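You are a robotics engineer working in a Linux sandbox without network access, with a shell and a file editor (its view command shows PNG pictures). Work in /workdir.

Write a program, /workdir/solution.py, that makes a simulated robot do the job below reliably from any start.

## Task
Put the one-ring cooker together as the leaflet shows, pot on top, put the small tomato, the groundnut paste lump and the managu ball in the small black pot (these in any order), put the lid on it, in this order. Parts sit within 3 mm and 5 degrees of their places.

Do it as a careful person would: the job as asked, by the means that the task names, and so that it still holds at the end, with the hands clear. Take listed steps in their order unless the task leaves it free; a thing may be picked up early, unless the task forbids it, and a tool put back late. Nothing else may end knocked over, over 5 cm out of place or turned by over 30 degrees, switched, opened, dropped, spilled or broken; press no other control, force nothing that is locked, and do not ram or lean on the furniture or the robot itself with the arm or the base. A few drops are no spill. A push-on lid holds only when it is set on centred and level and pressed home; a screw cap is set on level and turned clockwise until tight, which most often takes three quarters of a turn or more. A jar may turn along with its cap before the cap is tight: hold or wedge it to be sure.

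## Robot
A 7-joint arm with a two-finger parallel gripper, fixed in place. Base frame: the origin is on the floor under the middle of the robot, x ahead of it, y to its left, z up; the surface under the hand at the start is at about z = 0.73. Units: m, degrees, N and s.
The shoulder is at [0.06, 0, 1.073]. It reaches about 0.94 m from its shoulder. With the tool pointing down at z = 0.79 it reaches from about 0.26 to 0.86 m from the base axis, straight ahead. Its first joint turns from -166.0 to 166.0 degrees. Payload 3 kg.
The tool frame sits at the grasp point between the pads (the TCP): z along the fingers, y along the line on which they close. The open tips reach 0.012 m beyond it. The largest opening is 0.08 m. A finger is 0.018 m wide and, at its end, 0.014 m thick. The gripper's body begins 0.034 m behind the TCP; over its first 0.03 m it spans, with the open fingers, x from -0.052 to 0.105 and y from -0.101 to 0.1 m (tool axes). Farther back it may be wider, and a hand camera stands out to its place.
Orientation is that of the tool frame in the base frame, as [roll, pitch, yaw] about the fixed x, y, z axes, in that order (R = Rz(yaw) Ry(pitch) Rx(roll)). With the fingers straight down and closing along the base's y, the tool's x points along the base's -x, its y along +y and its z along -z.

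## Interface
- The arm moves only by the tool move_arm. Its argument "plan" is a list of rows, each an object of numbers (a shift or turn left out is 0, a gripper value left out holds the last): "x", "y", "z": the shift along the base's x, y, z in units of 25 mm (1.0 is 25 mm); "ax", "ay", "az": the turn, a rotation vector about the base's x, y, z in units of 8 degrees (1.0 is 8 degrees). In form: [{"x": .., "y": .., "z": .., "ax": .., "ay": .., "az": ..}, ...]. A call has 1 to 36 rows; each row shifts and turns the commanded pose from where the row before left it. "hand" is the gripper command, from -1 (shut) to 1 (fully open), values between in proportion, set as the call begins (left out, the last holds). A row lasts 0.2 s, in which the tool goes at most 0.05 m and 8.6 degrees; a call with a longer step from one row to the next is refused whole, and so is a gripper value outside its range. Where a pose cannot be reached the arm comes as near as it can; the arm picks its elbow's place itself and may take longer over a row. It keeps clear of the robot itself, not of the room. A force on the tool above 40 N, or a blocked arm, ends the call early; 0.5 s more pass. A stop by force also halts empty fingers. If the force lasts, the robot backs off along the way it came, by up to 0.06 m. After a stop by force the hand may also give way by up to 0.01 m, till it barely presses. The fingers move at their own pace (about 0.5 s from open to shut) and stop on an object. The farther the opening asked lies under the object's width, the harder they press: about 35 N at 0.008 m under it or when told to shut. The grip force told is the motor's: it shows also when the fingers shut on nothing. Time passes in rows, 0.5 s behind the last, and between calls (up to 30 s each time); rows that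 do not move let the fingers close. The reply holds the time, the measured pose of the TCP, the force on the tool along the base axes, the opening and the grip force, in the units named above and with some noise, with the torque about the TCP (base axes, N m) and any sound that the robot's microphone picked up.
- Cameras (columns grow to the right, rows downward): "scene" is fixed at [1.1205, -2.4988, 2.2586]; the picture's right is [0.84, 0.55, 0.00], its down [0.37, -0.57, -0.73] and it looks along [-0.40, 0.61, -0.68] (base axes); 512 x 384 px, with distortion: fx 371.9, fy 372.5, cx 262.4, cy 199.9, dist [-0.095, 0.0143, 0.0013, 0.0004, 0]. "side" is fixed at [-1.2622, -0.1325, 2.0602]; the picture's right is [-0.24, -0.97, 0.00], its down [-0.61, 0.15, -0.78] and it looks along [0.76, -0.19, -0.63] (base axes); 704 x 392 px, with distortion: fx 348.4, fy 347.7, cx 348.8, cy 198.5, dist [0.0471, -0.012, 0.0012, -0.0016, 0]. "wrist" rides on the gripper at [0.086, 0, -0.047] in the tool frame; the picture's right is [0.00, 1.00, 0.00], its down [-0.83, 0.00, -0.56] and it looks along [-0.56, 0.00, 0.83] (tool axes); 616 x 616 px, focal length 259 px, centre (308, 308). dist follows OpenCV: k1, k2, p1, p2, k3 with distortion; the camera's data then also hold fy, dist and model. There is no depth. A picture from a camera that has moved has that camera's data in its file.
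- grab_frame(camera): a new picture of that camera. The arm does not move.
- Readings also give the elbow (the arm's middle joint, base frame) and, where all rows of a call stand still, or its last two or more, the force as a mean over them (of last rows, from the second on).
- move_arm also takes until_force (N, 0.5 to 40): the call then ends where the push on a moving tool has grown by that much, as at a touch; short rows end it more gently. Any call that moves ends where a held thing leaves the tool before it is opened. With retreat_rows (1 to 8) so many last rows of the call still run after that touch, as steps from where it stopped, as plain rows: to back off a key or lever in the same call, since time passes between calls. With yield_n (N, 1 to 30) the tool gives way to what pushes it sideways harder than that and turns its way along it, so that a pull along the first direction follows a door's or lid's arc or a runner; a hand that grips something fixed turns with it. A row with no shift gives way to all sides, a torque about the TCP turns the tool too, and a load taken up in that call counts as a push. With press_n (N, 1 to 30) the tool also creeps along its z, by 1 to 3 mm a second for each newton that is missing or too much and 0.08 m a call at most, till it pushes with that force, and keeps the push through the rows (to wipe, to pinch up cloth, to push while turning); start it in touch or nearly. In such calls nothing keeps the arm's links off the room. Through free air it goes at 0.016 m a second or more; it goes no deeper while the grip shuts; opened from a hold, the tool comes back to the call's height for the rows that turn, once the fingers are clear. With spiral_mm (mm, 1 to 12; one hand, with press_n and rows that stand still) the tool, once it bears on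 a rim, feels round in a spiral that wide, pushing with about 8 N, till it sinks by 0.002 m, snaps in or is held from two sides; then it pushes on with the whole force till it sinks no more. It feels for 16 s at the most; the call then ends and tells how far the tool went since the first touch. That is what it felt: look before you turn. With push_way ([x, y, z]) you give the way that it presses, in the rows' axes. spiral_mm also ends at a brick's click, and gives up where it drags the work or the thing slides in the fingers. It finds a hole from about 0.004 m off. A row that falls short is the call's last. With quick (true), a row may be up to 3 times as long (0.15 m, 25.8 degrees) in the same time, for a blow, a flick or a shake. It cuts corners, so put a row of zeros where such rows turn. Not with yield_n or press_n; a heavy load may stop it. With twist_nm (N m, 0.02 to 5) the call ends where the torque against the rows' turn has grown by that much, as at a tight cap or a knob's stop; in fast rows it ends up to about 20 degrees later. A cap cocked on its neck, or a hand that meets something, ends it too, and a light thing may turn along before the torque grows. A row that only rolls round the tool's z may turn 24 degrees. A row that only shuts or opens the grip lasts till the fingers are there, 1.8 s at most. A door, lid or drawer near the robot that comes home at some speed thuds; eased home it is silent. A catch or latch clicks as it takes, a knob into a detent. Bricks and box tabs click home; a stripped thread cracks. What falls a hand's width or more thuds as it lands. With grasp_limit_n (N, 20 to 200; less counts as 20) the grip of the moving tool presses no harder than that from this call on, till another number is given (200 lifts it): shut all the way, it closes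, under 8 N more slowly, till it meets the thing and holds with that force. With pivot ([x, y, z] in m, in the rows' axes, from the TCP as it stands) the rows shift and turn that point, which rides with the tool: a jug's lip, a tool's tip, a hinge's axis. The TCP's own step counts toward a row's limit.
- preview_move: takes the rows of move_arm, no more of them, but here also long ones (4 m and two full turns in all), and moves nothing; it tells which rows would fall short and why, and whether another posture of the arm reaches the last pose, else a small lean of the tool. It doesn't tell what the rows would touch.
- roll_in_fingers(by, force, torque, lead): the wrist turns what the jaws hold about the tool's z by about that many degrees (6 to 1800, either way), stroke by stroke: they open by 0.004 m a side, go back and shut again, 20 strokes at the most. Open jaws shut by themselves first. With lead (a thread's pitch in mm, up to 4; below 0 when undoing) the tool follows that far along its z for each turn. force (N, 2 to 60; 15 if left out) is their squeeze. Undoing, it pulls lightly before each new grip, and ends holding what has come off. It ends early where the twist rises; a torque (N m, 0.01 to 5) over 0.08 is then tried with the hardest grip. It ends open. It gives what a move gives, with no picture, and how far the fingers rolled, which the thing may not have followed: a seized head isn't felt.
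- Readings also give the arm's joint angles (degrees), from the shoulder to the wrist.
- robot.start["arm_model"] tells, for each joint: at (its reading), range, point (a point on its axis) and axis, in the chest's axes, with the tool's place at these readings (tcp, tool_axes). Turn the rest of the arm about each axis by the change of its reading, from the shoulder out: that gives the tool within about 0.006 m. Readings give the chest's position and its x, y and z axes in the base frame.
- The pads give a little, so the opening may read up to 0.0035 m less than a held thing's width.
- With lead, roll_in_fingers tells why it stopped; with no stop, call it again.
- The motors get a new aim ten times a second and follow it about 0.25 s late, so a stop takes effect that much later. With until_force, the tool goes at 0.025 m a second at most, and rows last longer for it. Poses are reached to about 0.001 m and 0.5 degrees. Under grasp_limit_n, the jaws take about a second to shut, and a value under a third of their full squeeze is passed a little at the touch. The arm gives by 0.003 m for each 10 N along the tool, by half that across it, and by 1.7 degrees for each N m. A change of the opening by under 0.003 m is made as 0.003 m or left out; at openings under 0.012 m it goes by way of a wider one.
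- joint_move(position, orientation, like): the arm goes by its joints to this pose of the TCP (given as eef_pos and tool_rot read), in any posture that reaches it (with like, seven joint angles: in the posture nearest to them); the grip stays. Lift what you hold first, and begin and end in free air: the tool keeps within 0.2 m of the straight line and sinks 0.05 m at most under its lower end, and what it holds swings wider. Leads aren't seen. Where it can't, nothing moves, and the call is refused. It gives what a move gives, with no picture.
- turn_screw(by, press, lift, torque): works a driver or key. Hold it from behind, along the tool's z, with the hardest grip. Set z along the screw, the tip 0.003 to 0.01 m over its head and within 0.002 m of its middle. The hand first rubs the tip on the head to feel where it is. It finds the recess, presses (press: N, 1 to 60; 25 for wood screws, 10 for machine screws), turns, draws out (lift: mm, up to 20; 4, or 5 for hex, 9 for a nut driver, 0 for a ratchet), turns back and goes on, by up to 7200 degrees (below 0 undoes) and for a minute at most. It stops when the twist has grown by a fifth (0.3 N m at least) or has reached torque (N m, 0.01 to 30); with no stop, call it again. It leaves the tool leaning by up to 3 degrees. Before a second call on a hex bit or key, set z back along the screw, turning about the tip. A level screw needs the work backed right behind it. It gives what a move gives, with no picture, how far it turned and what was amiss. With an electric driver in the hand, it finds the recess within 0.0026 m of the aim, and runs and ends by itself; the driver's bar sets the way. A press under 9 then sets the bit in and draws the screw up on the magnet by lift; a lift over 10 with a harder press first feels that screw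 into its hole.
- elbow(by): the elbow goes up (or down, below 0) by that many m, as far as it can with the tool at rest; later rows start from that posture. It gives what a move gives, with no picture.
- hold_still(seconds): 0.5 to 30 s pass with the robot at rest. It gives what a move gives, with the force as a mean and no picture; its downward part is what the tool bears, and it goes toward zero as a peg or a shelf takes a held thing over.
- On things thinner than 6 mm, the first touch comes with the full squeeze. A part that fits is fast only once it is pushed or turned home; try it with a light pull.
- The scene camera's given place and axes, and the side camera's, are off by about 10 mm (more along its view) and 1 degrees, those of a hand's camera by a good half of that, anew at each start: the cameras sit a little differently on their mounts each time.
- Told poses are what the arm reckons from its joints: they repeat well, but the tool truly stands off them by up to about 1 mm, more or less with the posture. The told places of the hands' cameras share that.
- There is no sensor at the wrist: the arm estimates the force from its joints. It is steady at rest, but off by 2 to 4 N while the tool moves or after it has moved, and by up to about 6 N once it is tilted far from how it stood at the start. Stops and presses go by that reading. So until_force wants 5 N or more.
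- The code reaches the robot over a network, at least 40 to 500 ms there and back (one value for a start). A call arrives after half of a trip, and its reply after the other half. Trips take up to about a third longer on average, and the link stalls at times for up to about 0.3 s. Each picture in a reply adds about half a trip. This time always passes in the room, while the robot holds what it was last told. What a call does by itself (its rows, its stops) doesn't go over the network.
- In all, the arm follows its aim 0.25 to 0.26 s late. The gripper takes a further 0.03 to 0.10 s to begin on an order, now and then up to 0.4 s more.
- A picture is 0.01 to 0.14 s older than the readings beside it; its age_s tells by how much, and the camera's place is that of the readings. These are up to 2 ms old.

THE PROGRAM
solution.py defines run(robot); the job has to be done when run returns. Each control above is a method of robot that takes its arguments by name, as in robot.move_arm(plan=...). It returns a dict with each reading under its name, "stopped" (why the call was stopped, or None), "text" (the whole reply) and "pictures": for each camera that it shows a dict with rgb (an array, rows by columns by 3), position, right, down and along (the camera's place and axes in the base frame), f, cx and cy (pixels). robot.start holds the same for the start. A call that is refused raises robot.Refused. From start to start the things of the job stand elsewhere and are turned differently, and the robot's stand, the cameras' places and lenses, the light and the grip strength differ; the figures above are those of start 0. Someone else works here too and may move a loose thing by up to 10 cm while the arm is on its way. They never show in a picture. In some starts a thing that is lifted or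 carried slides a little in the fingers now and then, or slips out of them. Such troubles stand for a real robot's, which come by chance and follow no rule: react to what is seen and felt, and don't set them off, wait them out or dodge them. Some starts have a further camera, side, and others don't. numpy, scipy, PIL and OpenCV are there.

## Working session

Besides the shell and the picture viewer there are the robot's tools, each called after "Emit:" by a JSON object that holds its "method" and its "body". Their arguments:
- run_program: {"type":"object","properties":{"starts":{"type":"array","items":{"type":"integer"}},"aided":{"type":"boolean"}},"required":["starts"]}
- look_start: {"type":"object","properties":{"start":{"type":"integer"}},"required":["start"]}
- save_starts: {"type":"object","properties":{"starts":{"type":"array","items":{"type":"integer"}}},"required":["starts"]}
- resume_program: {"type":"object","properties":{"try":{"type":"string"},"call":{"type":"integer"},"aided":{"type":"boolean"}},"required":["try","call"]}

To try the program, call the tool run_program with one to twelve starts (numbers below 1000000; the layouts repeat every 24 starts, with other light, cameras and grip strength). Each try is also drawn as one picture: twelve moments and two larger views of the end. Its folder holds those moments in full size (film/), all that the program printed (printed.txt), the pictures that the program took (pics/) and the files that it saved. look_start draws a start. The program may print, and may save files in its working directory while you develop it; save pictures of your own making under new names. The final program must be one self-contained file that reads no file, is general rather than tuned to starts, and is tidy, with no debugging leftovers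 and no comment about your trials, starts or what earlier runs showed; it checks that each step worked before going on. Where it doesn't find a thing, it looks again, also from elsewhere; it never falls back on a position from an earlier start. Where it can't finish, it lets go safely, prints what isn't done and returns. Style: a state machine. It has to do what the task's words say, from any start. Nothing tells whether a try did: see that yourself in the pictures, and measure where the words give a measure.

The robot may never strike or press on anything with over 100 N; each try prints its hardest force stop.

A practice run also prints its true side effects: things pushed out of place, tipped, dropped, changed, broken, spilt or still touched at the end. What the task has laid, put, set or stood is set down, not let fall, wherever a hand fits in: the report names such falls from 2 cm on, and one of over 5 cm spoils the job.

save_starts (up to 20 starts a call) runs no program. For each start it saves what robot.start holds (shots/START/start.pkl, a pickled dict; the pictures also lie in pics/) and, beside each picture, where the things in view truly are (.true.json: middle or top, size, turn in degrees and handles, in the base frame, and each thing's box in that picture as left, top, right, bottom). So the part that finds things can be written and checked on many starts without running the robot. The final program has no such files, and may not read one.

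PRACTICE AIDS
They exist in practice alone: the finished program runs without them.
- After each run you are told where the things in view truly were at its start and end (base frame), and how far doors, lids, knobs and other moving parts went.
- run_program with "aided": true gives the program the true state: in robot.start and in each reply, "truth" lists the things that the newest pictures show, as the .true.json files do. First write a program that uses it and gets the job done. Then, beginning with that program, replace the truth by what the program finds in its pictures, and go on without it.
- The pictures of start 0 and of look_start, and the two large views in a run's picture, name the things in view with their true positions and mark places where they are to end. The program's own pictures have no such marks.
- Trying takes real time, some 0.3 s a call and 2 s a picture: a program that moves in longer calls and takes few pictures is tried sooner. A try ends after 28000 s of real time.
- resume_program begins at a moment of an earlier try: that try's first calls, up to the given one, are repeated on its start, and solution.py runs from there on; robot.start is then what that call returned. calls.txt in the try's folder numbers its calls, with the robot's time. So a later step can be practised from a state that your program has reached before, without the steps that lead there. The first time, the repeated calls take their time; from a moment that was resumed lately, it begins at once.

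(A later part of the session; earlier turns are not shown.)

```bash
cd /workdir; cat src/f_job.py
```

```text
# ------------------------------------------------------------------ the job

class State(Enum):
    FIND_COOKER = auto()
    SURVEY = auto()
    CHOOSE = auto()
    SEARCH = auto()
    APPROACH = auto()
    INSPECT = auto()
    NUDGE = auto()
    GRASP = auto()
    CARRY = auto()
    LINE_UP = auto()
    SET_DOWN = auto()
    TURN_OVER = auto()
    VERIFY = auto()
    RECOVER = auto()
    LOSS = auto()
    FINISH = auto()
    END = auto()


HIGH = TABLE + 0.39
HOVER = 0.05
BARE = ('table', 'leaf')
TIGHT = 5.0
JAW_STEP = 0.00094
VISITS = {State.FIND_COOKER: 2, State.SEARCH: 8, State.APPROACH: 16, State.NUDGE: 4, State.CARRY: 12, State.VERIFY: 5}


class Job:
    """The state machine. Each state is a method of the same name that returns the next state."""

    def __init__(self, robot):
        self.arm, self.lens = Arm(robot), Lens()
        self.ways = ways_to_hold()
        self.poses, self.clutter = {}, None
        self.done, self.visits = [], Counter()
        self.kind = None    # the thing being worked on
        self.way = None     # how it is to be held
        self.grip = None    # its pose in the tool frame while it is held
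        self.origin = None  # the hand's pose where it was taken
        self.goal = None    # the hand's pose where it is to be let go
        self.failed = []    # poses of the hand that the arm did not get to

    def run(self):
        state = State.FIND_COOKER
        while state is not State.END:
            self.visits[state, self.kind] += 1
            if self.visits[state, self.kind] > VISITS.get(state, np.inf):
                state = State.FINISH
            try:
                state = getattr(self, state.name.lower())()
            except self.arm.robot.Refused as refusal:
                print(f'Refused: {refusal}')
                state = State.END if state is State.FINISH else State.FINISH
        missing = [kind.name for kind in JOB if kind not in self.done]
        print('Not in place: ' + ', '.join(missing) if missing else 'The cooker is built, the pot is filled and covered.')

    # -------------------------------------------------------------- states

    def find_cooker(self):
        self.arm.go(self.arm.tool.raised(max(0, HIGH - self.arm.tool.p[2])), hand=1.0)
        views = []
        for heading in (np.clip(azimuth(self.arm.tool.p), -60, 60), 0, -45, -80, 45, 80):
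            if not self.arm.go(hand_pose(polar(heading, 0.45, HIGH), heading)):
                break
            views.append(self.arm.picture(self.lens))
            self.lens.table = table_colour(views)
            if self.lens.table is None:
                continue
            for likeness, pose in spot(views[-1:], COOKER, polar(heading, 0.6, TABLE), 0.5, TABLE, BARE):
                facing_away = level(pose.p, azimuth(pose.p) + wrap(pose.yaw - azimuth(pose.p), 90))
                poses = fit(views[-1:], {COOKER: facing_away}, {COOKER: Leeway((0.02, 0.02, 0.01), (1e-3, 1e-3, 5))}, 0.015)
                if likeness > 0.25 and agreement(views[-1:], COOKER, poses)[0] > 0.75:
                    self.poses = {COOKER: level([*poses[COOKER].p[:2], TABLE], poses[COOKER].yaw)}
                    return State.SURVEY
        return State.FIND_COOKER

    def survey(self):
        """Looks over the table, calibrates the camera on the cooker and finds everything else."""
        views = self.overview()
        cooker = self.poses[COOKER].p
        for spin in (100, -80):
            if self.arm.go(looking_at(cooker + DECK * UP, 0.25, azimuth(cooker) + spin)):
                views.append(self.arm.picture(self.lens))
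        if len(views) < 5:
            return State.FINISH
        self.lens.table = table_colour(views)
        self.poses = fit(views, self.poses, {COOKER: resting(COOKER)}, 0.015, calibrate=True)
        if agreement(views, COOKER, self.poses)[0] < 0.7:
            self.lens.mount = Pose(np.zeros(3))
            return State.FIND_COOKER
        self.lens.calibrated = True
        for view in views:
            view.mask_hand()
        for kind in JOB:
            self.locate(views[:6], kind, self.workplace(), 0.55, anywhere=False)
        rigid = {kind: resting(kind) for kind in self.poses if kind not in FOODS}
        self.poses = fit(views, self.poses, rigid, 0.002, calibrate=True)
        self.clutter = Clutter(self.workplace())
        for view in views:
            self.clutter.carve(view, self.poses)
        self.clutter.forget(self.poses)
        self.clutter.lean_leaflet(self.poses[COOKER])
        return State.CHOOSE

    def choose(self):
        self.kind, self.failed = next((kind for kind in JOB if kind not in self.done), None), []
        if self.kind is None:
            return State.FINISH
        return State.APPROACH if self.kind in self.poses else State.SEARCH

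    def search(self):
        """Looks for the thing round the place where it was last, then all over the table."""
        last = self.poses.pop(self.kind, None)
        if last is not None:
            ground = np.array([*last.p[:2], TABLE + 0.03])
            if self.locate_either_side(self.look_round(ground, 0.33, 3), ground, 0.25):
                return State.APPROACH
        self.arm.go(self.arm.tool.raised(max(0, HIGH - self.arm.tool.p[2])))
        return State.APPROACH if self.locate_either_side(self.overview(), self.workplace(), 0.6) else State.SEARCH

    def approach(self):
        """Comes down over the thing in two steps, and looks each time whether it is still there."""
        if self.kind in FOODS and in_pot(self.poses[self.kind], self.poses[POT]):
            return State.VERIFY
        self.way = self.plan()
        if (self.way is None or self.way.drag is not None) and not self.visits[State.INSPECT, self.kind]:
            return State.INSPECT
        if self.way is None:
            return State.SEARCH
        for height in (0.10, 0.04):
            before = self.poses[self.kind]
            above = (before @ self.way.hand).raised(height)
            if not self.travel(above, hand=grip_command(self.way.opening)):
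                self.failed.append(above)
                return State.RECOVER
            if not self.track([self.look()], self.kind):
                return State.SEARCH
            if gap(before.p, self.poses[self.kind].p) > 0.005 or before.angle_to(self.poses[self.kind]) > 6:
                return State.APPROACH
        if not self.has_room(self.poses[self.kind] @ self.way.hand):
            self.failed.append(above)
            return State.APPROACH
        return State.GRASP if self.way.drag is None else State.NUDGE

    def inspect(self):
        """Looks at a tight corner from the left and the right, to learn better what room there is."""
        point = self.poses[self.kind].p
        radius = min(gap(point, SHOULDER), 0.76)
        for side in (1, -1):
            heading = azimuth(point) + side * np.degrees(0.2 / radius)
            if self.travel(hand_pose(polar(heading, radius, HIGH - 0.06), heading - 80 * side)):
                self.look()
        return State.APPROACH

    def nudge(self):
        """Draws a thing out of a tight corner with the shut fingertips on its top."""
        pose = self.poses[self.kind]
        hand = pose @ self.way.hand
        if not self.touch_down(hand, 0.01):
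            self.failed.append(hand)
            return State.RECOVER
        start = self.arm.tool
        self.arm.drag(self.way.drag, 7)
        self.poses[self.kind] = pose.moved((self.arm.tool.p - start.p) * [1, 1, 0])
        self.arm.go(self.arm.tool.raised(0.05), pace=0.015)
        return State.APPROACH

    def grasp(self):
        hand = self.poses[self.kind] @ self.way.hand
        if not (self.straddle(hand) and (self.take_gently(hand) if self.kind in FOODS else self.take_firmly())):
            self.failed.append(hand)
            self.arm.set_opening(self.way.opening)
            return State.RECOVER
        self.grip, self.origin = self.way.grip, hand
        return State.CARRY

    def carry(self):
        if not self.arm.go(self.arm.tool.raised(0.02), pace=0.005):
            return State.RECOVER
        cost, landing = self.best_landing(self.grip.inverse(), self.terrain(self.kind), self.arm.tool)
        if cost == np.inf:
            return State.FINISH
        if not (self.travel(landing.raised(HOVER), pace=0.025) and self.has_room(landing)):
            self.failed.append(landing)
            return State.RECOVER
        self.goal = landing
        return State.TURN_OVER if self.kind in UPTURNED else State.LINE_UP

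    def line_up(self):
        """Measures the held thing and its place by sight, until the one is over the other."""
        kind = self.kind
        for _ in range(3):
            view = self.look()
            if not self.still_held(view):
                return State.LOSS
            if kind in FOODS:
                self.measure([view], (COOKER, POT))
                self.goal = self.best_landing(self.grip.inverse(), self.terrain(kind), self.arm.tool)[1]
            else:
                self.measure([view], SEATS[kind].parents)
                self.goal = seat(kind, self.poses, (view.tool @ self.grip).yaw) @ self.grip.inverse()
            if self.goal and self.arm.near(self.goal.raised(HOVER), 0.005, 2):
                break
            if not (self.goal and self.travel(self.goal.raised(HOVER), pace=0.01)):
                return State.RECOVER
        return State.SET_DOWN

    def set_down(self):
        """Lowers the held thing until it is in its place, and lets go."""
        if not (self.lower_food() if self.kind in FOODS else self.lower_part()):
            return State.RECOVER
        self.poses[self.kind], self.grip = self.arm.tool @ self.grip, None
        self.arm.set_opening(max(self.arm.opening + 0.007, release_opening(self.kind)))
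        self.arm.go(self.arm.tool.raised(0.03), pace=0.005)
        self.arm.go(self.arm.tool.raised(0.06))
        return State.VERIFY

    def turn_over(self):
        """Puts an upturned disc down; on its rim it is rolled past upright, so that it topples the right way up."""
        if not self.touch_down(self.goal, 0.012):
            self.failed.append(self.goal)
            return State.RECOVER
        disc, ahead = self.arm.tool @ self.grip, across(self.arm.tool.R[:, 0], UP)
        if disc.tilt > 45:
            self.arm.drag((0.016 + 0.0285 * disc.R[2, 2]) * ahead, 15)
        self.poses[self.kind], self.grip = disc, None
        self.arm.set_opening(release_opening(self.kind))
        self.arm.go(self.arm.tool.raised(0.08), pace=0.01)
        return State.SEARCH

    def verify(self):
        """Measures where the thing has come to rest; what is not in its place is taken again."""
        kind = self.kind
        if kind in FOODS:
            views = self.look_round(self.poses[POT].p + 0.03 * UP, 0.26, 1, pitches=(30, 22))
            self.measure(views, (COOKER, POT))
            for each in [other for other in FOODS if other in self.done] + [kind]:
                inside = self.locate(views, each, self.poses[POT].p, 0.06) and in_pot(self.poses[each], self.poses[POT])
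            if not inside:
                return State.SEARCH
            if not self.seated(POT, 0.0028):
                self.done.remove(POT)
        else:
            views = self.look_round(self.poses[kind].p + kind.height / 2 * UP, 0.13 + kind.radius, 2)
            self.measure(views, SEATS[kind].parents)
            self.poses[kind] = level([*self.poses[kind].p[:2], seat(kind, self.poses, 0).p[2]], self.poses[kind].yaw)
            if not self.track(views, kind):
                return State.SEARCH
            if not self.seated(kind, 0.0018 if self.visits[State.VERIFY, kind] < 3 else 0.0027):
                return State.APPROACH
        self.done.append(kind)
        return State.CHOOSE

    def recover(self):
        """After a move that failed: backs off, and finds out whether the thing is still in the hand."""
        self.arm.go(self.arm.tool.raised(0.04), pace=0.015)
        if self.grip is None:
            return State.APPROACH
        if not self.still_held(self.look()):
            return State.LOSS
        if self.visits[State.SET_DOWN, self.kind]:
            self.track(self.look_round(self.poses[COOKER].p + DECK * UP, 0.33, 2, pitches=(0,)), COOKER)
        return State.CARRY

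    def loss(self):
        """The thing has slipped out of the hand, and is sought from there."""
        self.grip, self.failed = None, []
        self.arm.set_opening(0.08)
        return State.SEARCH

    def finish(self):
        """Puts back what is still held and takes the hand clear."""
        if self.grip is not None:
            if self.travel(self.origin.raised(0.02), pace=0.025):
                self.arm.go(self.origin.raised(-0.002), pace=0.001, until_force=5)
            else:
                self.arm.go(self.arm.tool.raised(TABLE - self.arm.tool.p[2]), pace=0.002, until_force=5)
            self.grip = None
            self.arm.set_opening(release_opening(self.kind))
        self.arm.go(self.arm.tool.raised(max(0, HIGH - 0.07 - self.arm.tool.p[2])))
        heading = azimuth(self.arm.tool.p)
        self.arm.go(hand_pose(polar(heading, 0.45, HIGH), heading + 45))
        return State.END

    # -------------------------------------------------------------- looking

    def workplace(self):
        return self.poses[COOKER]([-0.1, 0, 0])

    def overview(self):
        """Pictures of the table from the robot's side and from above its far part."""
        heading, radius = azimuth(self.poses[COOKER].p), gap(self.poses[COOKER].p, SHOULDER)
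        near = [hand_pose(polar(heading + off, 0.45, HIGH), heading + off) for off in (-33, 0, 33)]
        far = [hand_pose(polar(heading + off, min(radius + 0.04, 0.82), HIGH - 0.06), heading + off + 180, 30)
               for off in (23, 0, -23)]
        return [self.arm.picture(self.lens) for pose in near + far if self.arm.go(pose)]

    def look(self):
        """Takes a picture, and notes from it what is free and whether anything has been moved."""
        view = self.arm.picture(self.lens)
        if self.grip is not None:
            self.poses[self.kind] = self.arm.tool @ self.grip
        for kind in [kind for kind in self.poses if kind is not self.kind and kind not in self.done]:
            share, tried = agreement([view], kind, self.poses)
            if tried > 50 and share < 0.2:
                self.locate([view], kind, self.poses[kind].p, 0.13, anywhere=False)
        self.clutter.carve(view, self.poses)
        return view

    def look_round(self, point, distance, count, pitches=(0, 15, 30)):
        """Pictures of a point from so many different sides."""
        terrain, views, spins = self.terrain(None if self.grip is None else self.kind), [], []
        heading = azimuth(point)
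        options = [(spin, looking_at(point - nearer * unit(heading), distance + farther, spin, pitch),
                    30 * (farther + nearer) + 0.02 * abs(pitch - pitches[0]))
                   for spin, pitch, farther, nearer
                   in product(heading + np.arange(-90, 181, 15), pitches, (0, 0.05, 0.1), (0, 0.35 * distance))]
        options = [(spin, pose, cost + terrain.cost(pose.raised(-0.02), 0.08)) for spin, pose, cost in options
                   if stretch(pose) < FULL_STRETCH and terrain.shortfall(pose(self.load()))[-1] < 0]
        for _ in range(count):
            now = course(self.arm.tool)[3]
            rated = [(cost + 0.005 * abs(spin - now), spin, pose) for spin, pose, cost in options
                     if cost < np.inf and all(abs(spin - other) > 70 for other in spins)]
            if rated:
                _, spin, pose = min(rated, key=lambda option: option[0])
                spins.append(spin)
                if self.travel(pose):
                    views.append(self.look())
        return views or [self.look()]

    def rests(self, kind, anywhere):
        """What the thing may lie on: (height, colours round it, the thing that bounds the place)."""
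        rests = [(TABLE + BOARD, ('white', 'table'), None)] if kind in FOODS else []
        if kind not in FOODS or anywhere:
            rests.append((TABLE, BARE, None))
        if anywhere:
            rests.append((TABLE + DECK, ('brown', 'red', 'black', 'table'), COOKER))
            if kind in FOODS and POT in self.poses:
                rests.append((self.poses[POT].p[2] + POT_FLOOR, tuple(set(PAINTS) - {kind.marks[0][0]}), POT))
            if kind in SEATS and all(parent in self.poses for parent in SEATS[kind].parents):
                rests.append((seat(kind, self.poses, 0).p[2], ('brown', 'red', 'black', 'table'), COOKER))
        return rests

    def sightings(self, views, kind, near, within, anywhere):
        """Where the thing shows within a distance of a point: [(share of its outline, pose)], the likeliest first."""
        found = []
        for height, ground, holder in self.rests(kind, anywhere) if views else []:
            for likeness, pose in spot(views, kind, near, within, height, ground):
                if likeness < (0.2 if holder is POT else 0.3 if kind in FOODS else 0.1):
                    continue
                if holder and gap(pose.p, self.poses[holder].p) > holder.radius:
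                    continue
                for leeway, trust in [(resting(kind), 1)] + [(askew(kind), 0.8)] * (anywhere and len(views) > 1):
                    poses = fit(views, self.poses | {kind: pose}, {kind: leeway}, 0.006)
                    share = agreement(views, kind, poses)[0]
                    if kind in (CROWN, CAP) and has_bore(views, kind, poses[kind]):
                        continue
                    if kind in (CAP, UPTURNED_CAP) and shows_spigot(views, kind, poses[kind]) != (kind in UPTURNED):
                        continue
                    if share > enough(kind) or holder is POT:  # in the black pot the colour alone tells
                        found.append((share * trust * np.sqrt(likeness), share, poses[kind]))
        return [option[1:] for option in sorted(found, key=lambda option: -option[0])]

    def locate(self, views, kind, near, within, anywhere=True, better_than=0):
        """Finds the thing within a distance of a point. True if it was found."""
        for share, pose in self.sightings(views, kind, near, within, anywhere):
            if share > better_than:
                self.shift(kind, pose)
                if self.clutter:
                    self.clutter.forget({kind: self.poses[kind]})
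                return True
        return False

    def locate_either_side(self, views, near, within):
        """Finds the thing being worked on, whichever way up it lies. True if it was found."""
        sides = [kind for kind in (self.kind, OTHER_SIDE.get(self.kind)) if kind]
        for kind in sorted(sides, key=lambda side: side in UPTURNED):
            if self.locate(views, kind, near, within):
                self.kind = kind
                return True
        return False

    def shift(self, kind, pose):
        """Notes a thing's new pose; what stands on the cooker goes with it."""
        if kind is COOKER:
            pose = level(pose.p, self.poses[COOKER].yaw + wrap(pose.yaw - self.poses[COOKER].yaw, 90))
            for part in self.done:
                self.poses[part] = pose @ self.poses[COOKER].inverse() @ self.poses[part]
        self.poses[kind] = pose

    def track(self, views, kind):
        """Measures a thing that should be about where it was, or else looks close by. True if it was seen."""
        guesses = [(self.poses[kind], resting(kind), 0.006, 0), (self.poses[kind], askew(kind), 0.006, 0.08)]
        share, pose = best_fit(views, self.poses, kind, guesses[:len(views)])
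        share *= paint_share(views, kind, pose) > 0.2
        if share < 0.75 and self.locate(views, kind, self.poses[kind].p, 0.13, len(views) > 1, better_than=share + 0.1):
            return True
        if share > enough(kind):
            self.shift(kind, pose)
        return share > enough(kind)

    def measure(self, views, kinds):
        """Makes the poses of things that stand still more exact, as far as they show."""
        for kind in kinds:
            leeway = Leeway((0.001, 0.001, 1e-5), (1e-3, 1e-3, 1) if kind.period else NO_TURN)
            poses = fit(views, self.poses, {kind: leeway}, 0.003)
            share, tried = agreement(views, kind, poses)
            if share > enough(kind) and tried > 30:
                old, new = self.poses[kind], poses[kind]
                trust = 0.25 if kind is COOKER and self.done else 1  # only its ring is sharp, and that gets covered
                self.shift(kind, level(old.p + trust * (new.p - old.p), old.yaw + trust * wrap(new.yaw - old.yaw)))

    def seated(self, kind, tolerance):
        pose = self.poses[kind]
        place = seat(kind, self.poses, pose.yaw)
        twist = abs(wrap(pose.yaw - place.yaw)) if kind.period else 0
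        return gap(pose.p, place.p) < tolerance and abs(pose.p[2] - place.p[2]) < 0.0025 and max(pose.tilt, twist) < 3.5

    def still_held(self, view):
        """Whether the thing is in the hand; if so, its pose there is measured."""
        kind = self.kind
        if kind not in FOODS and self.arm.opening < 0.5 * HELD_WIDTH[kind]:
            return False
        give = {POT: (2, 0.5, 4), **dict.fromkeys(FOODS, NO_TURN)}.get(kind, (0.3, 0.5, 1))
        steady = Leeway((0.0012, 0.0008, 0.001), give, view.tool)
        slid = Leeway((0.004, 0.001, 0.005), NO_TURN if kind in FOODS else (give[0], 6, 5), view.tool)
        trials = ((0, steady, 0.002, 0), (0, slid, 0.006 + 0.08 * kind.radius, 0.12), (0.01, slid, 0.004, 0.14))
        guesses = [(view.tool @ level([0, 0, out], twist) @ self.grip, *trial)
                   for twist in ((0, -4, 4) if kind is POT else (0,)) for out, *trial in trials]
        share, pose = best_fit([view], self.poses, kind, guesses)
        if kind in FOODS and min(share, 2.5 * paint_share([view], kind, pose)) < 0.5 and self.arm.steady_squeeze() < 0.3:
            return False
        if share > enough(kind) - 0.15:
            self.poses[kind] = by_its_teeth(view, pose) if kind is CROWN else pose
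            self.grip = view.tool.inverse() @ self.poses[kind]
        return True

    # -------------------------------------------------------------- planning and moving

    def terrain(self, without=None):
        return Terrain(self.clutter, {kind: pose for kind, pose in self.poses.items() if kind is not without})

    def shunned(self, tool):
        """A cost for poses like those that the arm did not get to."""
        return 4 * sum(gap(tool.p, other.p) < 0.03 and tool.angle_to(other) < 20 for other in self.failed)

    def best_landing(self, hand, terrain, start):
        spin = course(start)[3]
        rated = [(cost + self.shunned(tool) + 0.004 * abs(course(tool)[3] - spin), tool)
                 for cost, tool in landings(self.kind, hand, self.poses, terrain) if cost < np.inf]
        return min(rated, key=lambda option: option[0], default=(np.inf, None))

    def rated_ways(self, ways, pose, terrain):
        """The ways to bring the hand to a thing with their costs, the best first."""
        tools = [pose @ way.hand for way in ways]
        costs = [way.cost + terrain.cost(tool, way.opening) + self.shunned(tool) for way, tool in zip(ways, tools)]
        return sorted(zip(costs, ways), key=lambda option: option[0])

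    def plan(self):
        """The way to hold the thing that leaves most room, both where it lies and where it is to go."""
        terrain, pose = self.terrain(self.kind), self.poses[self.kind]
        rated = self.rated_ways(self.ways[self.kind], pose, terrain)
        if rated[0][0] > TIGHT and self.kind in (*OTHER_SIDE, LID) and pose.p[2] < TABLE + 0.005:
            way = self.plan_drag(rated[0][0], terrain)
            if way is not None:
                return way
        lowest, best = np.inf, None
        for cost, way in rated[:120 if self.kind in SEATS else 1]:
            if cost >= lowest:
                break
            cost += self.best_landing(way.grip.inverse(), terrain, pose @ way.hand)[0]
            if cost < lowest:
                lowest, best = cost, way
        return best

    def plan_drag(self, present, terrain):
        """A way to draw the thing over free table to where a grasp costs less than at present, or None."""
        kind, pose, middle = self.kind, self.poses[self.kind], self.workplace()
        goals, shares = [], np.linspace(0.2, 1, 5)
        for length, heading in product((0.03, 0.06, 0.09), range(0, 360, 30)):
            drag = length * unit(heading)
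            free = all(terrain.shortfall(pose(kind.points) + share * drag)[0] < 0 for share in shares)
            if free and gap(pose.p + drag, middle) < gap(pose.p, middle) + 0.02:
                goals.append((self.rated_ways(self.ways[kind][1::6], pose.moved(drag), terrain)[0][0] + 15 * length, drag))
        ways = self.rated_ways([*presses(kind)], pose, terrain)[:40]
        options = [(after + max(cost, *(terrain.cost((pose @ way.hand).moved(share * drag), 0) for share in shares)), way, drag)
                   for after, drag in sorted(goals, key=lambda goal: goal[0])[:5] for cost, way in ways]
        cost, way, drag = min(options, key=lambda option: option[0], default=(np.inf, None, None))
        return Grasp(way.hand, 0, cost, drag=drag) if cost < present else None

    def has_room(self, target):
        """Whether the arm, with its elbow as it stands, will keep clear of things at a pose."""
        points = arm_points(target, [swivel(self.arm.tool, self.arm.elbow)])
        return self.terrain(self.kind).shortfall(points)[0] < 0.004

    def load(self):
        """Points under the fingers and what they hold, in the tool frame."""
        held = [] if self.grip is None else [self.grip(underside(self.kind))]
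        return np.vstack([finger_points(0.03), finger_points(0.08), *held])

    def travel(self, target, pace=0.04, **options):
        """Goes to a pose: up, across over everything on the way, and down."""
        start, load = self.arm.tool, self.load()
        if gap(start.p, target.p) < 0.006 and start.angle_to(target) < 7:
            return self.arm.go(target, pace=min(pace, 0.02), **options)
        terrain = self.terrain(None if self.grip is None else self.kind)
        height = max(pose.p[2] + terrain.shortfall(np.vstack([arm_points(pose, range(-60, 61, 30)), pose(load)]))[-1]
                     for pose in between(start, target, np.linspace(0, 1, 40)))
        stops = [pose.raised(max(0, height - pose.p[2])) for pose in (start, target)]
        if not self.arm.go(*stops, pace=pace, **options):
            return False
        self.arm.raise_elbow()
        return height <= target.p[2] or self.arm.go(target, pace=pace)

    def touch_down(self, hand, slack):
        """Lowers the hand till it bears on something. True if that is at most `slack` above the pose."""
        above = hand.raised(0.012)
        if not (self.arm.go(above, pace=0.005, until_force=12) and self.arm.settle(above)):
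            return False
        self.arm.go(self.arm.tool.raised(-0.02), pace=0.001, until_force=5)
        return self.arm.stopped and self.arm.tool.p[2] - hand.p[2] < slack

    def straddle(self, hand):
        """Lowers the open fingers to either side of a thing. True if they got there."""
        return self.arm.go(hand.raised(0.033), hand, pace=0.004, until_force=8) and self.arm.settle(hand)

    def take_firmly(self):
        self.arm.shut(20 if self.kind in UPTURNED else 100)  # a disc has to swivel between the pads as it is turned over
        return abs(self.arm.opening - HELD_WIDTH[self.kind]) < 0.003

    def take_gently(self, hand):
        """Narrows the jaws on a food by their smallest step, each time from a wider opening, until they lift it.

        Jaws that are held up on their way press too hard. So once they touch a firm food,
        they are set above it and slid down over it.
        """
        arm, above = self.arm, hand.raised(0.015)
        widest, needed, firm = FOOD_HOLD[self.kind]
        arm.set_opening(widest)
        width, squeeze = arm.opening, 0
        for _ in range(14):
            sliding = firm and squeeze > 0.4
            arm.set_opening(width + 6 * JAW_STEP)
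            if sliding:
                arm.go(above, pace=0.01)
            arm.set_opening(width - JAW_STEP)
            width = max(arm.opening, width - 2 * JAW_STEP)
            if sliding and arm.settle(above):
                arm.go(hand, pace=0.001, until_force=8)
            if arm.tool.p[2] > hand.p[2] + 0.004:
                return False
            squeeze = arm.steady_squeeze()
            if squeeze > 0.7 * needed:
                arm.go(hand.raised(0.008), pace=0.002)
                if arm.steady_squeeze() > needed:
                    return True
                arm.go(hand, pace=0.002, until_force=8)
        return False

    def lower_part(self):
        """True if the part has come to bear at the height of its seat."""
        slack = 0.003 if self.visits[State.SET_DOWN, self.kind] < 3 else 0.008
        return self.touch_down(self.goal, slack) and self.arm.opening > 0.5 * HELD_WIDTH[self.kind]

    def lower_food(self):
        """True if the hand has gone about as deep into the pot as it can."""
        if self.arm.go(self.goal.raised(0.012), pace=0.004, until_force=7):
            self.arm.go(self.goal.raised(-0.0025), pace=0.0015, until_force=5)
        return self.arm.tool.p[2] - self.goal.p[2] < 0.012


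def enough(kind):
    """The share of a thing's outline that has to be seen for it to count as found."""
    return 0.6 if kind in (*OTHER_SIDE, LID) else 0.45


def underside(kind):
    return np.vstack([kind.points, lattice((-1, 1), (-1, 1), 0, 0.25) * kind.radius * 0.7])


def run(robot):
    Job(robot).run()
```

```bash
cd /workdir; cat src/a_geometry.py src/b_models.py src/e_arm.py
```

```text
"""Builds the one-ring cooker as its leaflet shows, fills the pot and puts the lid on.

Things are found in the wrist camera's pictures by their colours, and measured by fitting the
outlines of simple models. A state machine takes them one by one: locate, plan, approach, grasp,
carry, set down, verify. Units: m, N and degrees.
"""
from collections import Counter
from dataclasses import dataclass, field
from enum import Enum, auto
from functools import cached_property
from itertools import product

import cv2
import numpy as np
from scipy.spatial import ConvexHull
from scipy.spatial.transform import Rotation

TABLE = 0.73
SHOULDER = np.array([0.06, 0.0, 1.073])
CAMERA = np.array([0.0858, 0.0, -0.047])
UP = np.array([0.0, 0.0, 1.0])
FINGERS_DOWN = np.diag([-1.0, 1.0, -1.0])


# ------------------------------------------------------------------ geometry

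def unit(angle):
    return np.array([np.cos(np.radians(angle)), np.sin(np.radians(angle)), 0.0])


def wrap(angle, period=360.0):
    return (angle + period / 2) % period - period / 2


def turn(vector):
    return Rotation.from_rotvec(vector, degrees=True).as_matrix()


def across(vector, axis):
    """The direction of the part of a vector that is square to an axis."""
    rest = vector - vector @ axis / (axis @ axis) * axis
    return rest / np.linalg.norm(rest)


def azimuth(point):
    return np.degrees(np.arctan2(point[1] - SHOULDER[1], point[0] - SHOULDER[0]))


def polar(angle, radius, z):
    return np.array([*(SHOULDER + radius * unit(angle))[:2], z])


def gap(a, b):
    return np.linalg.norm(a[:2] - b[:2])


@dataclass
class Pose:
    p: np.ndarray
    R: np.ndarray = field(default_factory=lambda: np.eye(3))

    def __matmul__(self, other):
        return Pose(self(other.p), self.R @ other.R)

    def __call__(self, points):
        return np.asarray(points) @ self.R.T + self.p

    def inverse(self):
        back = np.linalg.inv(self.R)
        return Pose(-back @ self.p, back)

    def moved(self, shift):
        return Pose(self.p + shift, self.R)

    def raised(self, height):
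        return self.moved(height * UP)

    def angle_to(self, other):
        return np.degrees(Rotation.from_matrix(other.R @ self.R.T).magnitude())

    @property
    def yaw(self):
        return np.degrees(np.arctan2(self.R[1, 0] - self.R[0, 1], self.R[0, 0] + self.R[1, 1]))

    @property
    def tilt(self):
        return np.degrees(np.arccos(np.clip(self.R[2, 2], -1, 1)))


def level(point, yaw=0.0):
    return Pose(np.array(point, float), turn(yaw * UP))


def hand_pose(point, spin, pitch=0.0, roll=0.0):
    """The tool spun about the vertical, pitched (camera up) and rolled over one finger."""
    return Pose(np.array(point, float), turn(spin * UP) @ FINGERS_DOWN @ turn([roll, pitch, 0]))


def ring(radius, z, count=48):
    angles = np.arange(count) * 2 * np.pi / count
    return np.c_[radius * np.cos(angles), radius * np.sin(angles), np.full(count, z)]


def lathe(*profile, count=48):
    return np.vstack([ring(radius, z, count) for radius, z in profile])


def box(xs, ys, zs, rounding=0.0):
    corners = np.array(list(product(xs, ys, zs)), float)
    if not rounding:
        return corners
    signs = np.sign(corners - corners.mean(0))
    ways = np.array([w for w in product((0, 0.5, 1), repeat=3) if max(w) == 1])
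    ways /= np.linalg.norm(ways, axis=1, keepdims=True)
    return (corners[:, None] + signs[:, None] * rounding * (ways - 1)).reshape(-1, 3)


def ball(width, height):
    """A ball that has sagged a little: its lower half is fuller than its upper."""
    angles = np.radians(np.arange(-75, 76, 15))
    power = np.where(angles < 0, 0.6, 1)
    rise = np.sign(angles) * abs(np.sin(angles)) ** power
    return lathe(*zip(width / 2 * np.cos(angles) ** power, height / 2 * (1 + rise)), count=24)


def around(count, *clouds):
    return [cloud @ turn(360 / count * k * UP).T for k in range(count) for cloud in clouds]


# ------------------------------------------------------------------ what the things look like

# Colours beside the table's, as log(G/R), log(B/G), log(G): mean and spread.
PAINTS = {
    'table': ((-0.01, 0.01, 0.0), (0.04, 0.04, 0.35)),
    'steel': ((-0.17, 0.22, 0.1), (0.035, 0.045, 0.3)),
    'black': ((-0.12, 0.25, -1.15), (0.08, 0.13, 0.4)),
    'brown': ((-0.54, -0.13, -0.5), (0.08, 0.11, 0.3)),
    'white': ((-0.20, 0.11, 0.3), (0.035, 0.04, 0.3)),
    'red': ((-1.05, -0.23, -0.7), (0.22, 0.15, 0.3)),
    'leaf': ((-0.04, -0.12, -0.6), (0.06, 0.09, 0.25)),
    'tan': ((-0.38, -0.07, 0.08), (0.04, 0.05, 0.25)),
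}

# Weights of R, G and B under which the inside of an outline is brighter than its outside.
BLUER, DULLER, DARKER, REDDER = (0, 0, 1), (0, 0, -1), (-1, -1, 0), (1, -1, 0)


def band(inner, outer):
    return lambda x, y: (np.hypot(x, y) >= inner) & (np.hypot(x, y) <= outer)


def frame(inner, outer):
    return lambda x, y: np.abs(np.maximum(abs(x), abs(y)) - (inner + outer) / 2) <= (outer - inner) / 2


def bars(start, end, half_width, both=False):
    def along_x(x, y):
        return (abs(x) >= start) & (abs(x) <= end) & (abs(y) <= half_width)
    return lambda x, y: along_x(x, y) | (both & along_x(y, x))


@dataclass
class Edge:
    """A convex point cloud whose outline, moved out by `swell`, shows in a picture up to the height `below`."""
    cloud: np.ndarray
    contrast: tuple
    swell: float = 0.0
    below: float = 1.0


def holds(cloud, other):
    middle = (other.min(0) + other.max(0)) / 2
    return bool(np.all((middle > cloud.min(0) - 0.002) & (middle < cloud.max(0) + 0.002)))


class Kind:
    """A thing's model, with its origin in the middle of its foot.

    solids: convex point clouds that make up its body.
    edges: the outlines by which it is measured; it strays from them by about `roughness`.
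    marks: (paint, height, region) as seen from above; 'ground' is whatever it rests on.
    period: the turn after which it looks the same; 0 for a round thing.
    """

    def __init__(self, name, solids, edges, marks, period=0, roughness=0.0003):
        self.name, self.solids, self.edges, self.marks = name, solids, edges, marks
        self.period, self.roughness = period, roughness
        self.points = np.vstack(solids)
        self.height = self.points[:, 2].max()
        self.radius = np.hypot(*self.points[:, :2].T).max()
        self.faces = [np.unique(ConvexHull(s).equations.round(6), axis=0) for s in solids]
        self.apart = [[not (holds(s, e.cloud) or holds(e.cloud, s)) for s in solids] for e in edges]


def food(name, paint, contrast, width, height, roughness):
    marks = [(paint, 0.7 * height, band(0, 0.018)), ('ground', 0.5 * height, band(0.033, 0.042))]
    return Kind(name, [ball(width, height)], [Edge(ball(width, height), contrast)], marks, roughness=roughness)


BOARD, DECK, RING_TOP = 0.008, 0.058, 0.070
POT_RIM, POT_MOUTH, POT_HEIGHT, POT_FLOOR = 0.0773, 0.075, 0.078, 0.004
POT_HANDLE = ([(0.083, -0.0219, 0.066), (0.095, -0.0213, 0.0664)], [(0.103, -0.011, 0.0669), (0.103, 0.011, 0.0669)],
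              [(0.095, 0.0213, 0.0664), (0.083, 0.0219, 0.066)])
LEAFLET_SLOPE = 2.2
LID_KNOB = lathe((0.0155, 0.031), (0.0155, 0.039))

COOKER = Kind(
    'cooker',
    solids=[box((-0.105, 0.105), (-0.105, 0.105), (0, DECK)),
            *around(4, box((0.083, 0.097), (-0.097, 0.097), (DECK, 0.064))),
            box((-0.135, -0.105), (-0.02, 0.02), (0.008, 0.048)),
            lathe((0.029, DECK), (0.029, RING_TOP), count=16),
            box((0.036, 0.044), (-0.004, 0.004), (DECK, 0.079))],
    edges=[Edge(np.vstack([box((-0.105, 0.105), (-0.105, 0.105), (0.008, DECK), rounding=0.009),
                           *around(4, box((0.09, 0.097), (-0.085, 0.085), (0.06, 0.0635)))]), REDDER),
           Edge(ring(0.0292, RING_TOP), BLUER)],
    marks=[('brown', DECK, frame(0.088, 0.102)), ('ground', 0.03, frame(0.125, 0.145))], period=90)
CROWN = Kind(
    'burner crown',
    solids=[lathe((0.02, 0), (0.029, 0.008), (0.029, 0.021), count=16)],
    edges=[Edge(ring(0.0283, 0.021), BLUER), Edge(ring(0.0185, 0.021), DULLER)],
    marks=[('steel', 0.021, band(0, 0.027)), ('ground', 0.015, band(0.034, 0.044))], roughness=0.0009)
CAP = Kind(
    'burner cap',
    solids=[lathe((0.017, 0), (0.028, 0.006), (0.028, 0.015), count=16)],
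    edges=[Edge(lathe((0.0278, 0.007), (0.0278, 0.0133)), DARKER)],
    marks=[('black', 0.014, band(0, 0.025)), ('ground', 0.01, band(0.033, 0.043))])
UPTURNED_CROWN = Kind(
    'upturned burner crown',
    solids=[lathe((0.029, 0), (0.029, 0.013), (0.02, 0.021), count=16)],
    edges=[Edge(lathe((0.0283, 0.006), (0.0283, 0.013)), BLUER)],
    marks=[('steel', 0.015, band(0, 0.027)), ('ground', 0.01, band(0.034, 0.044))], roughness=0.0006)
UPTURNED_CAP = Kind(
    'upturned burner cap',
    solids=[lathe((0.028, 0), (0.028, 0.008), (0.017, 0.015), count=16)],
    edges=[Edge(lathe((0.0278, 0.0015), (0.0278, 0.0078)), DARKER)],
    marks=[('black', 0.008, band(0, 0.025)), ('ground', 0.005, band(0.033, 0.043))])
SUPPORT = Kind(
    'pan support',
    solids=around(4, box((0.079, 0.085), (-0.085, 0.085), (0, 0.006)),
                  box((0.034, 0.085), (-0.003, 0.003), (0.034, 0.046)),
                  box((0.079, 0.085), (-0.003, 0.003), (0.006, 0.034))),
    edges=[Edge(bar, DARKER) for bar in around(4, box((0.0785, 0.0848), (-0.085, 0.085), (0.0003, 0.006), 0.001),
                                               box((0.035, 0.0845), (-0.0025, 0.0025), (0.0345, 0.0455), 0.001))],
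    marks=[('black', 0.004, frame(0.079, 0.085)), ('black', 0.042, bars(0.038, 0.08, 0.003, both=True)),
           ('ground', 0.004, frame(0.05, 0.07))], period=90)
POT = Kind(
    'pot',
    solids=[lathe((0.075, 0), (0.079, POT_HEIGHT), count=24),
            *around(2, box((0.078, 0.107), (-0.026, 0.026), (0.06, 0.072)))],
    edges=[Edge(ring(0.0755, 0.0776, 96), DULLER),
           Edge(lathe((0.0716, 0.0005), (0.0746, 0.008), (0.08, POT_HEIGHT)), DARKER, below=0.066),
           *[Edge(wire, DARKER, swell=0.0042) for wire in around(2, *POT_HANDLE)]],
    marks=[('black', POT_HEIGHT, band(0, 0.072)), ('ground', POT_HEIGHT, band(0.085, 0.097)),
           ('black', 0.068, bars(0.099, 0.107, 0.02))], period=180)
LID = Kind(
    'lid',
    solids=[lathe((0.072, 0), (0.081, 0.007), (0.081, 0.01), (0.016, 0.022), count=24), LID_KNOB[::3]],
    edges=[Edge(ring(0.0812, 0.0088), BLUER), Edge(LID_KNOB, DARKER)],
    marks=[('steel', 0.012, band(0.045, 0.076)), ('black', 0.039, band(0, 0.012)),
           ('ground', 0.009, band(0.086, 0.098))])
TOMATO = food('tomato', 'red', REDDER, 0.049, 0.039, 0.001)
PASTE = food('groundnut paste', 'tan', (1, 0, -1), 0.048, 0.0335, 0.0012)
MANAGU = food('managu ball', 'leaf', (0, 0.6, -1), 0.051, 0.0365, 0.0016)
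FOODS = (MANAGU, TOMATO, PASTE)
JOB = (CROWN, CAP, SUPPORT, POT, *FOODS, LID)
UPTURNED = (UPTURNED_CROWN, UPTURNED_CAP)
OTHER_SIDE = {CROWN: UPTURNED_CROWN, UPTURNED_CROWN: CROWN, CAP: UPTURNED_CAP, UPTURNED_CAP: CAP}


# ------------------------------------------------------------------ the arm

class Arm:
    """Moves the robot between poses and keeps its last readings."""

    def __init__(self, robot):
        self.robot, self.bias, self.misfits = robot, np.zeros(3), []
        self.note(robot.start)
        camera = camera_pose(robot.start['pictures']['wrist'])
        self.mount = Pose(CAMERA, self.tool.R.T @ camera.R)
        self.align(camera)

    def note(self, reply):
        self.told = Pose(np.array(reply['eef_pos']), Rotation.from_euler('xyz', reply['tool_rot'], degrees=True).as_matrix())
        self.tool, self.elbow = Pose(self.told.p + self.bias, self.told.R), np.array(reply['elbow'])
        self.opening, self.squeeze = reply['opening'], reply['finger_force']
        self.stopped = bool(reply['stopped']) or 'leant on' in reply['text']

    def align(self, camera):
        """Fits the camera's place on the hand and the bias of the arm's readings to how the two have disagreed."""
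        self.misfits.append(np.c_[self.told.R, np.eye(3, 2), camera.p - self.told(CAMERA)])
        rows, misfit = np.hsplit(np.vstack(self.misfits), [5])
        offsets = np.linalg.solve(rows.T @ rows + 0.03 * np.eye(5), rows.T @ misfit)[:, 0]
        self.mount.p, self.bias = CAMERA + offsets[:3], np.r_[offsets[3:], 0]

    def follow(self, path, **options):
        """Runs through the poses, one to a row, and comes to rest. False if it was stopped."""
        rows = []
        for before, after in zip([self.tool, *path], path):
            rotation = Rotation.from_matrix(after.R @ before.R.T).as_rotvec(degrees=True)
            values = [*(after.p - before.p) / 0.025, *rotation / 8]
            rows.append(dict(zip(('x', 'y', 'z', 'ax', 'ay', 'az'), map(float, values))))
        rows += [{}, {}]
        for first in range(0, len(rows), 36):
            self.note(self.robot.move_arm(plan=rows[first:first + 36], **options))
            if self.stopped:
                return False
        return True

    def go(self, *targets, pace=0.04, **options):
        """Goes through the targets, at most `pace` metres to a row. True if it arrived."""
        path = []
        for start, end in zip([self.tool, *targets], targets):
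            a, b = course(start), course(end)
            length = np.linalg.norm((b - a)[:3] * [np.radians(max(a[1], b[1])), 1, 1])
            turning = abs(b[3] - a[3]) + np.linalg.norm((b - a)[4:])
            steps = np.ones(int(max(length / pace, turning / 7.5)) + 1)
            if len(steps) > 1 and pace > 0.005:
                steps = np.r_[0.5, steps[1:], 0.5]
            path += between(start, end, np.cumsum(steps) / steps.sum())
        return self.follow(path, **options) and self.near(targets[-1], 0.004, 2.5)

    def near(self, target, distance, angle):
        return np.linalg.norm(self.tool.p - target.p) < distance and self.tool.angle_to(target) < angle

    def settle(self, target):
        """Takes out what is left of the way to a pose; the joints stick, so whole corrections overshoot."""
        for _ in range(4):
            if self.near(target, 0.0007, 0.6) or not self.near(target, 0.01, 5):
                break
            if not self.follow(between(self.tool, target, [0.7])):
                return False
        return self.near(target, 0.002, 1.5)

    def raise_elbow(self):
        """Brings the elbow back to the top of its circle, for which the moves are planned."""
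        if abs(swivel(self.tool, self.elbow)) > 12:
            self.note(self.robot.elbow(by=0.2))

    def set_opening(self, width):
        self.note(self.robot.move_arm(plan=[{}] * 3, hand=grip_command(width)))

    def shut(self, force):
        self.note(self.robot.move_arm(plan=[{}] * 8, hand=-1.0, grasp_limit_n=force))

    def drag(self, shift, force):
        """Moves sideways while bearing down with a force."""
        press = {'press_n': force, 'push_way': [0, 0, -1]}
        if self.follow([self.tool] * 2, **press):
            self.go(self.tool.moved(shift), pace=0.0025, until_force=20, **press)

    def steady_squeeze(self):
        """The grip force as a mean of several readings."""
        return np.mean([self.squeeze, *(self.robot.hold_still(seconds=0.5)['finger_force'] for _ in range(3))])

    def picture(self, lens):
        picture = self.robot.grab_frame(camera='wrist')['pictures']['wrist']
        if not lens.calibrated:
            self.align(camera_pose(picture))
        self.tool = camera_pose(picture) @ self.mount.inverse()
        return View(picture, self.tool, self.opening, lens)


def grip_command(width):
    return float(np.clip(width / 0.04 - 1, -1, 1))
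```

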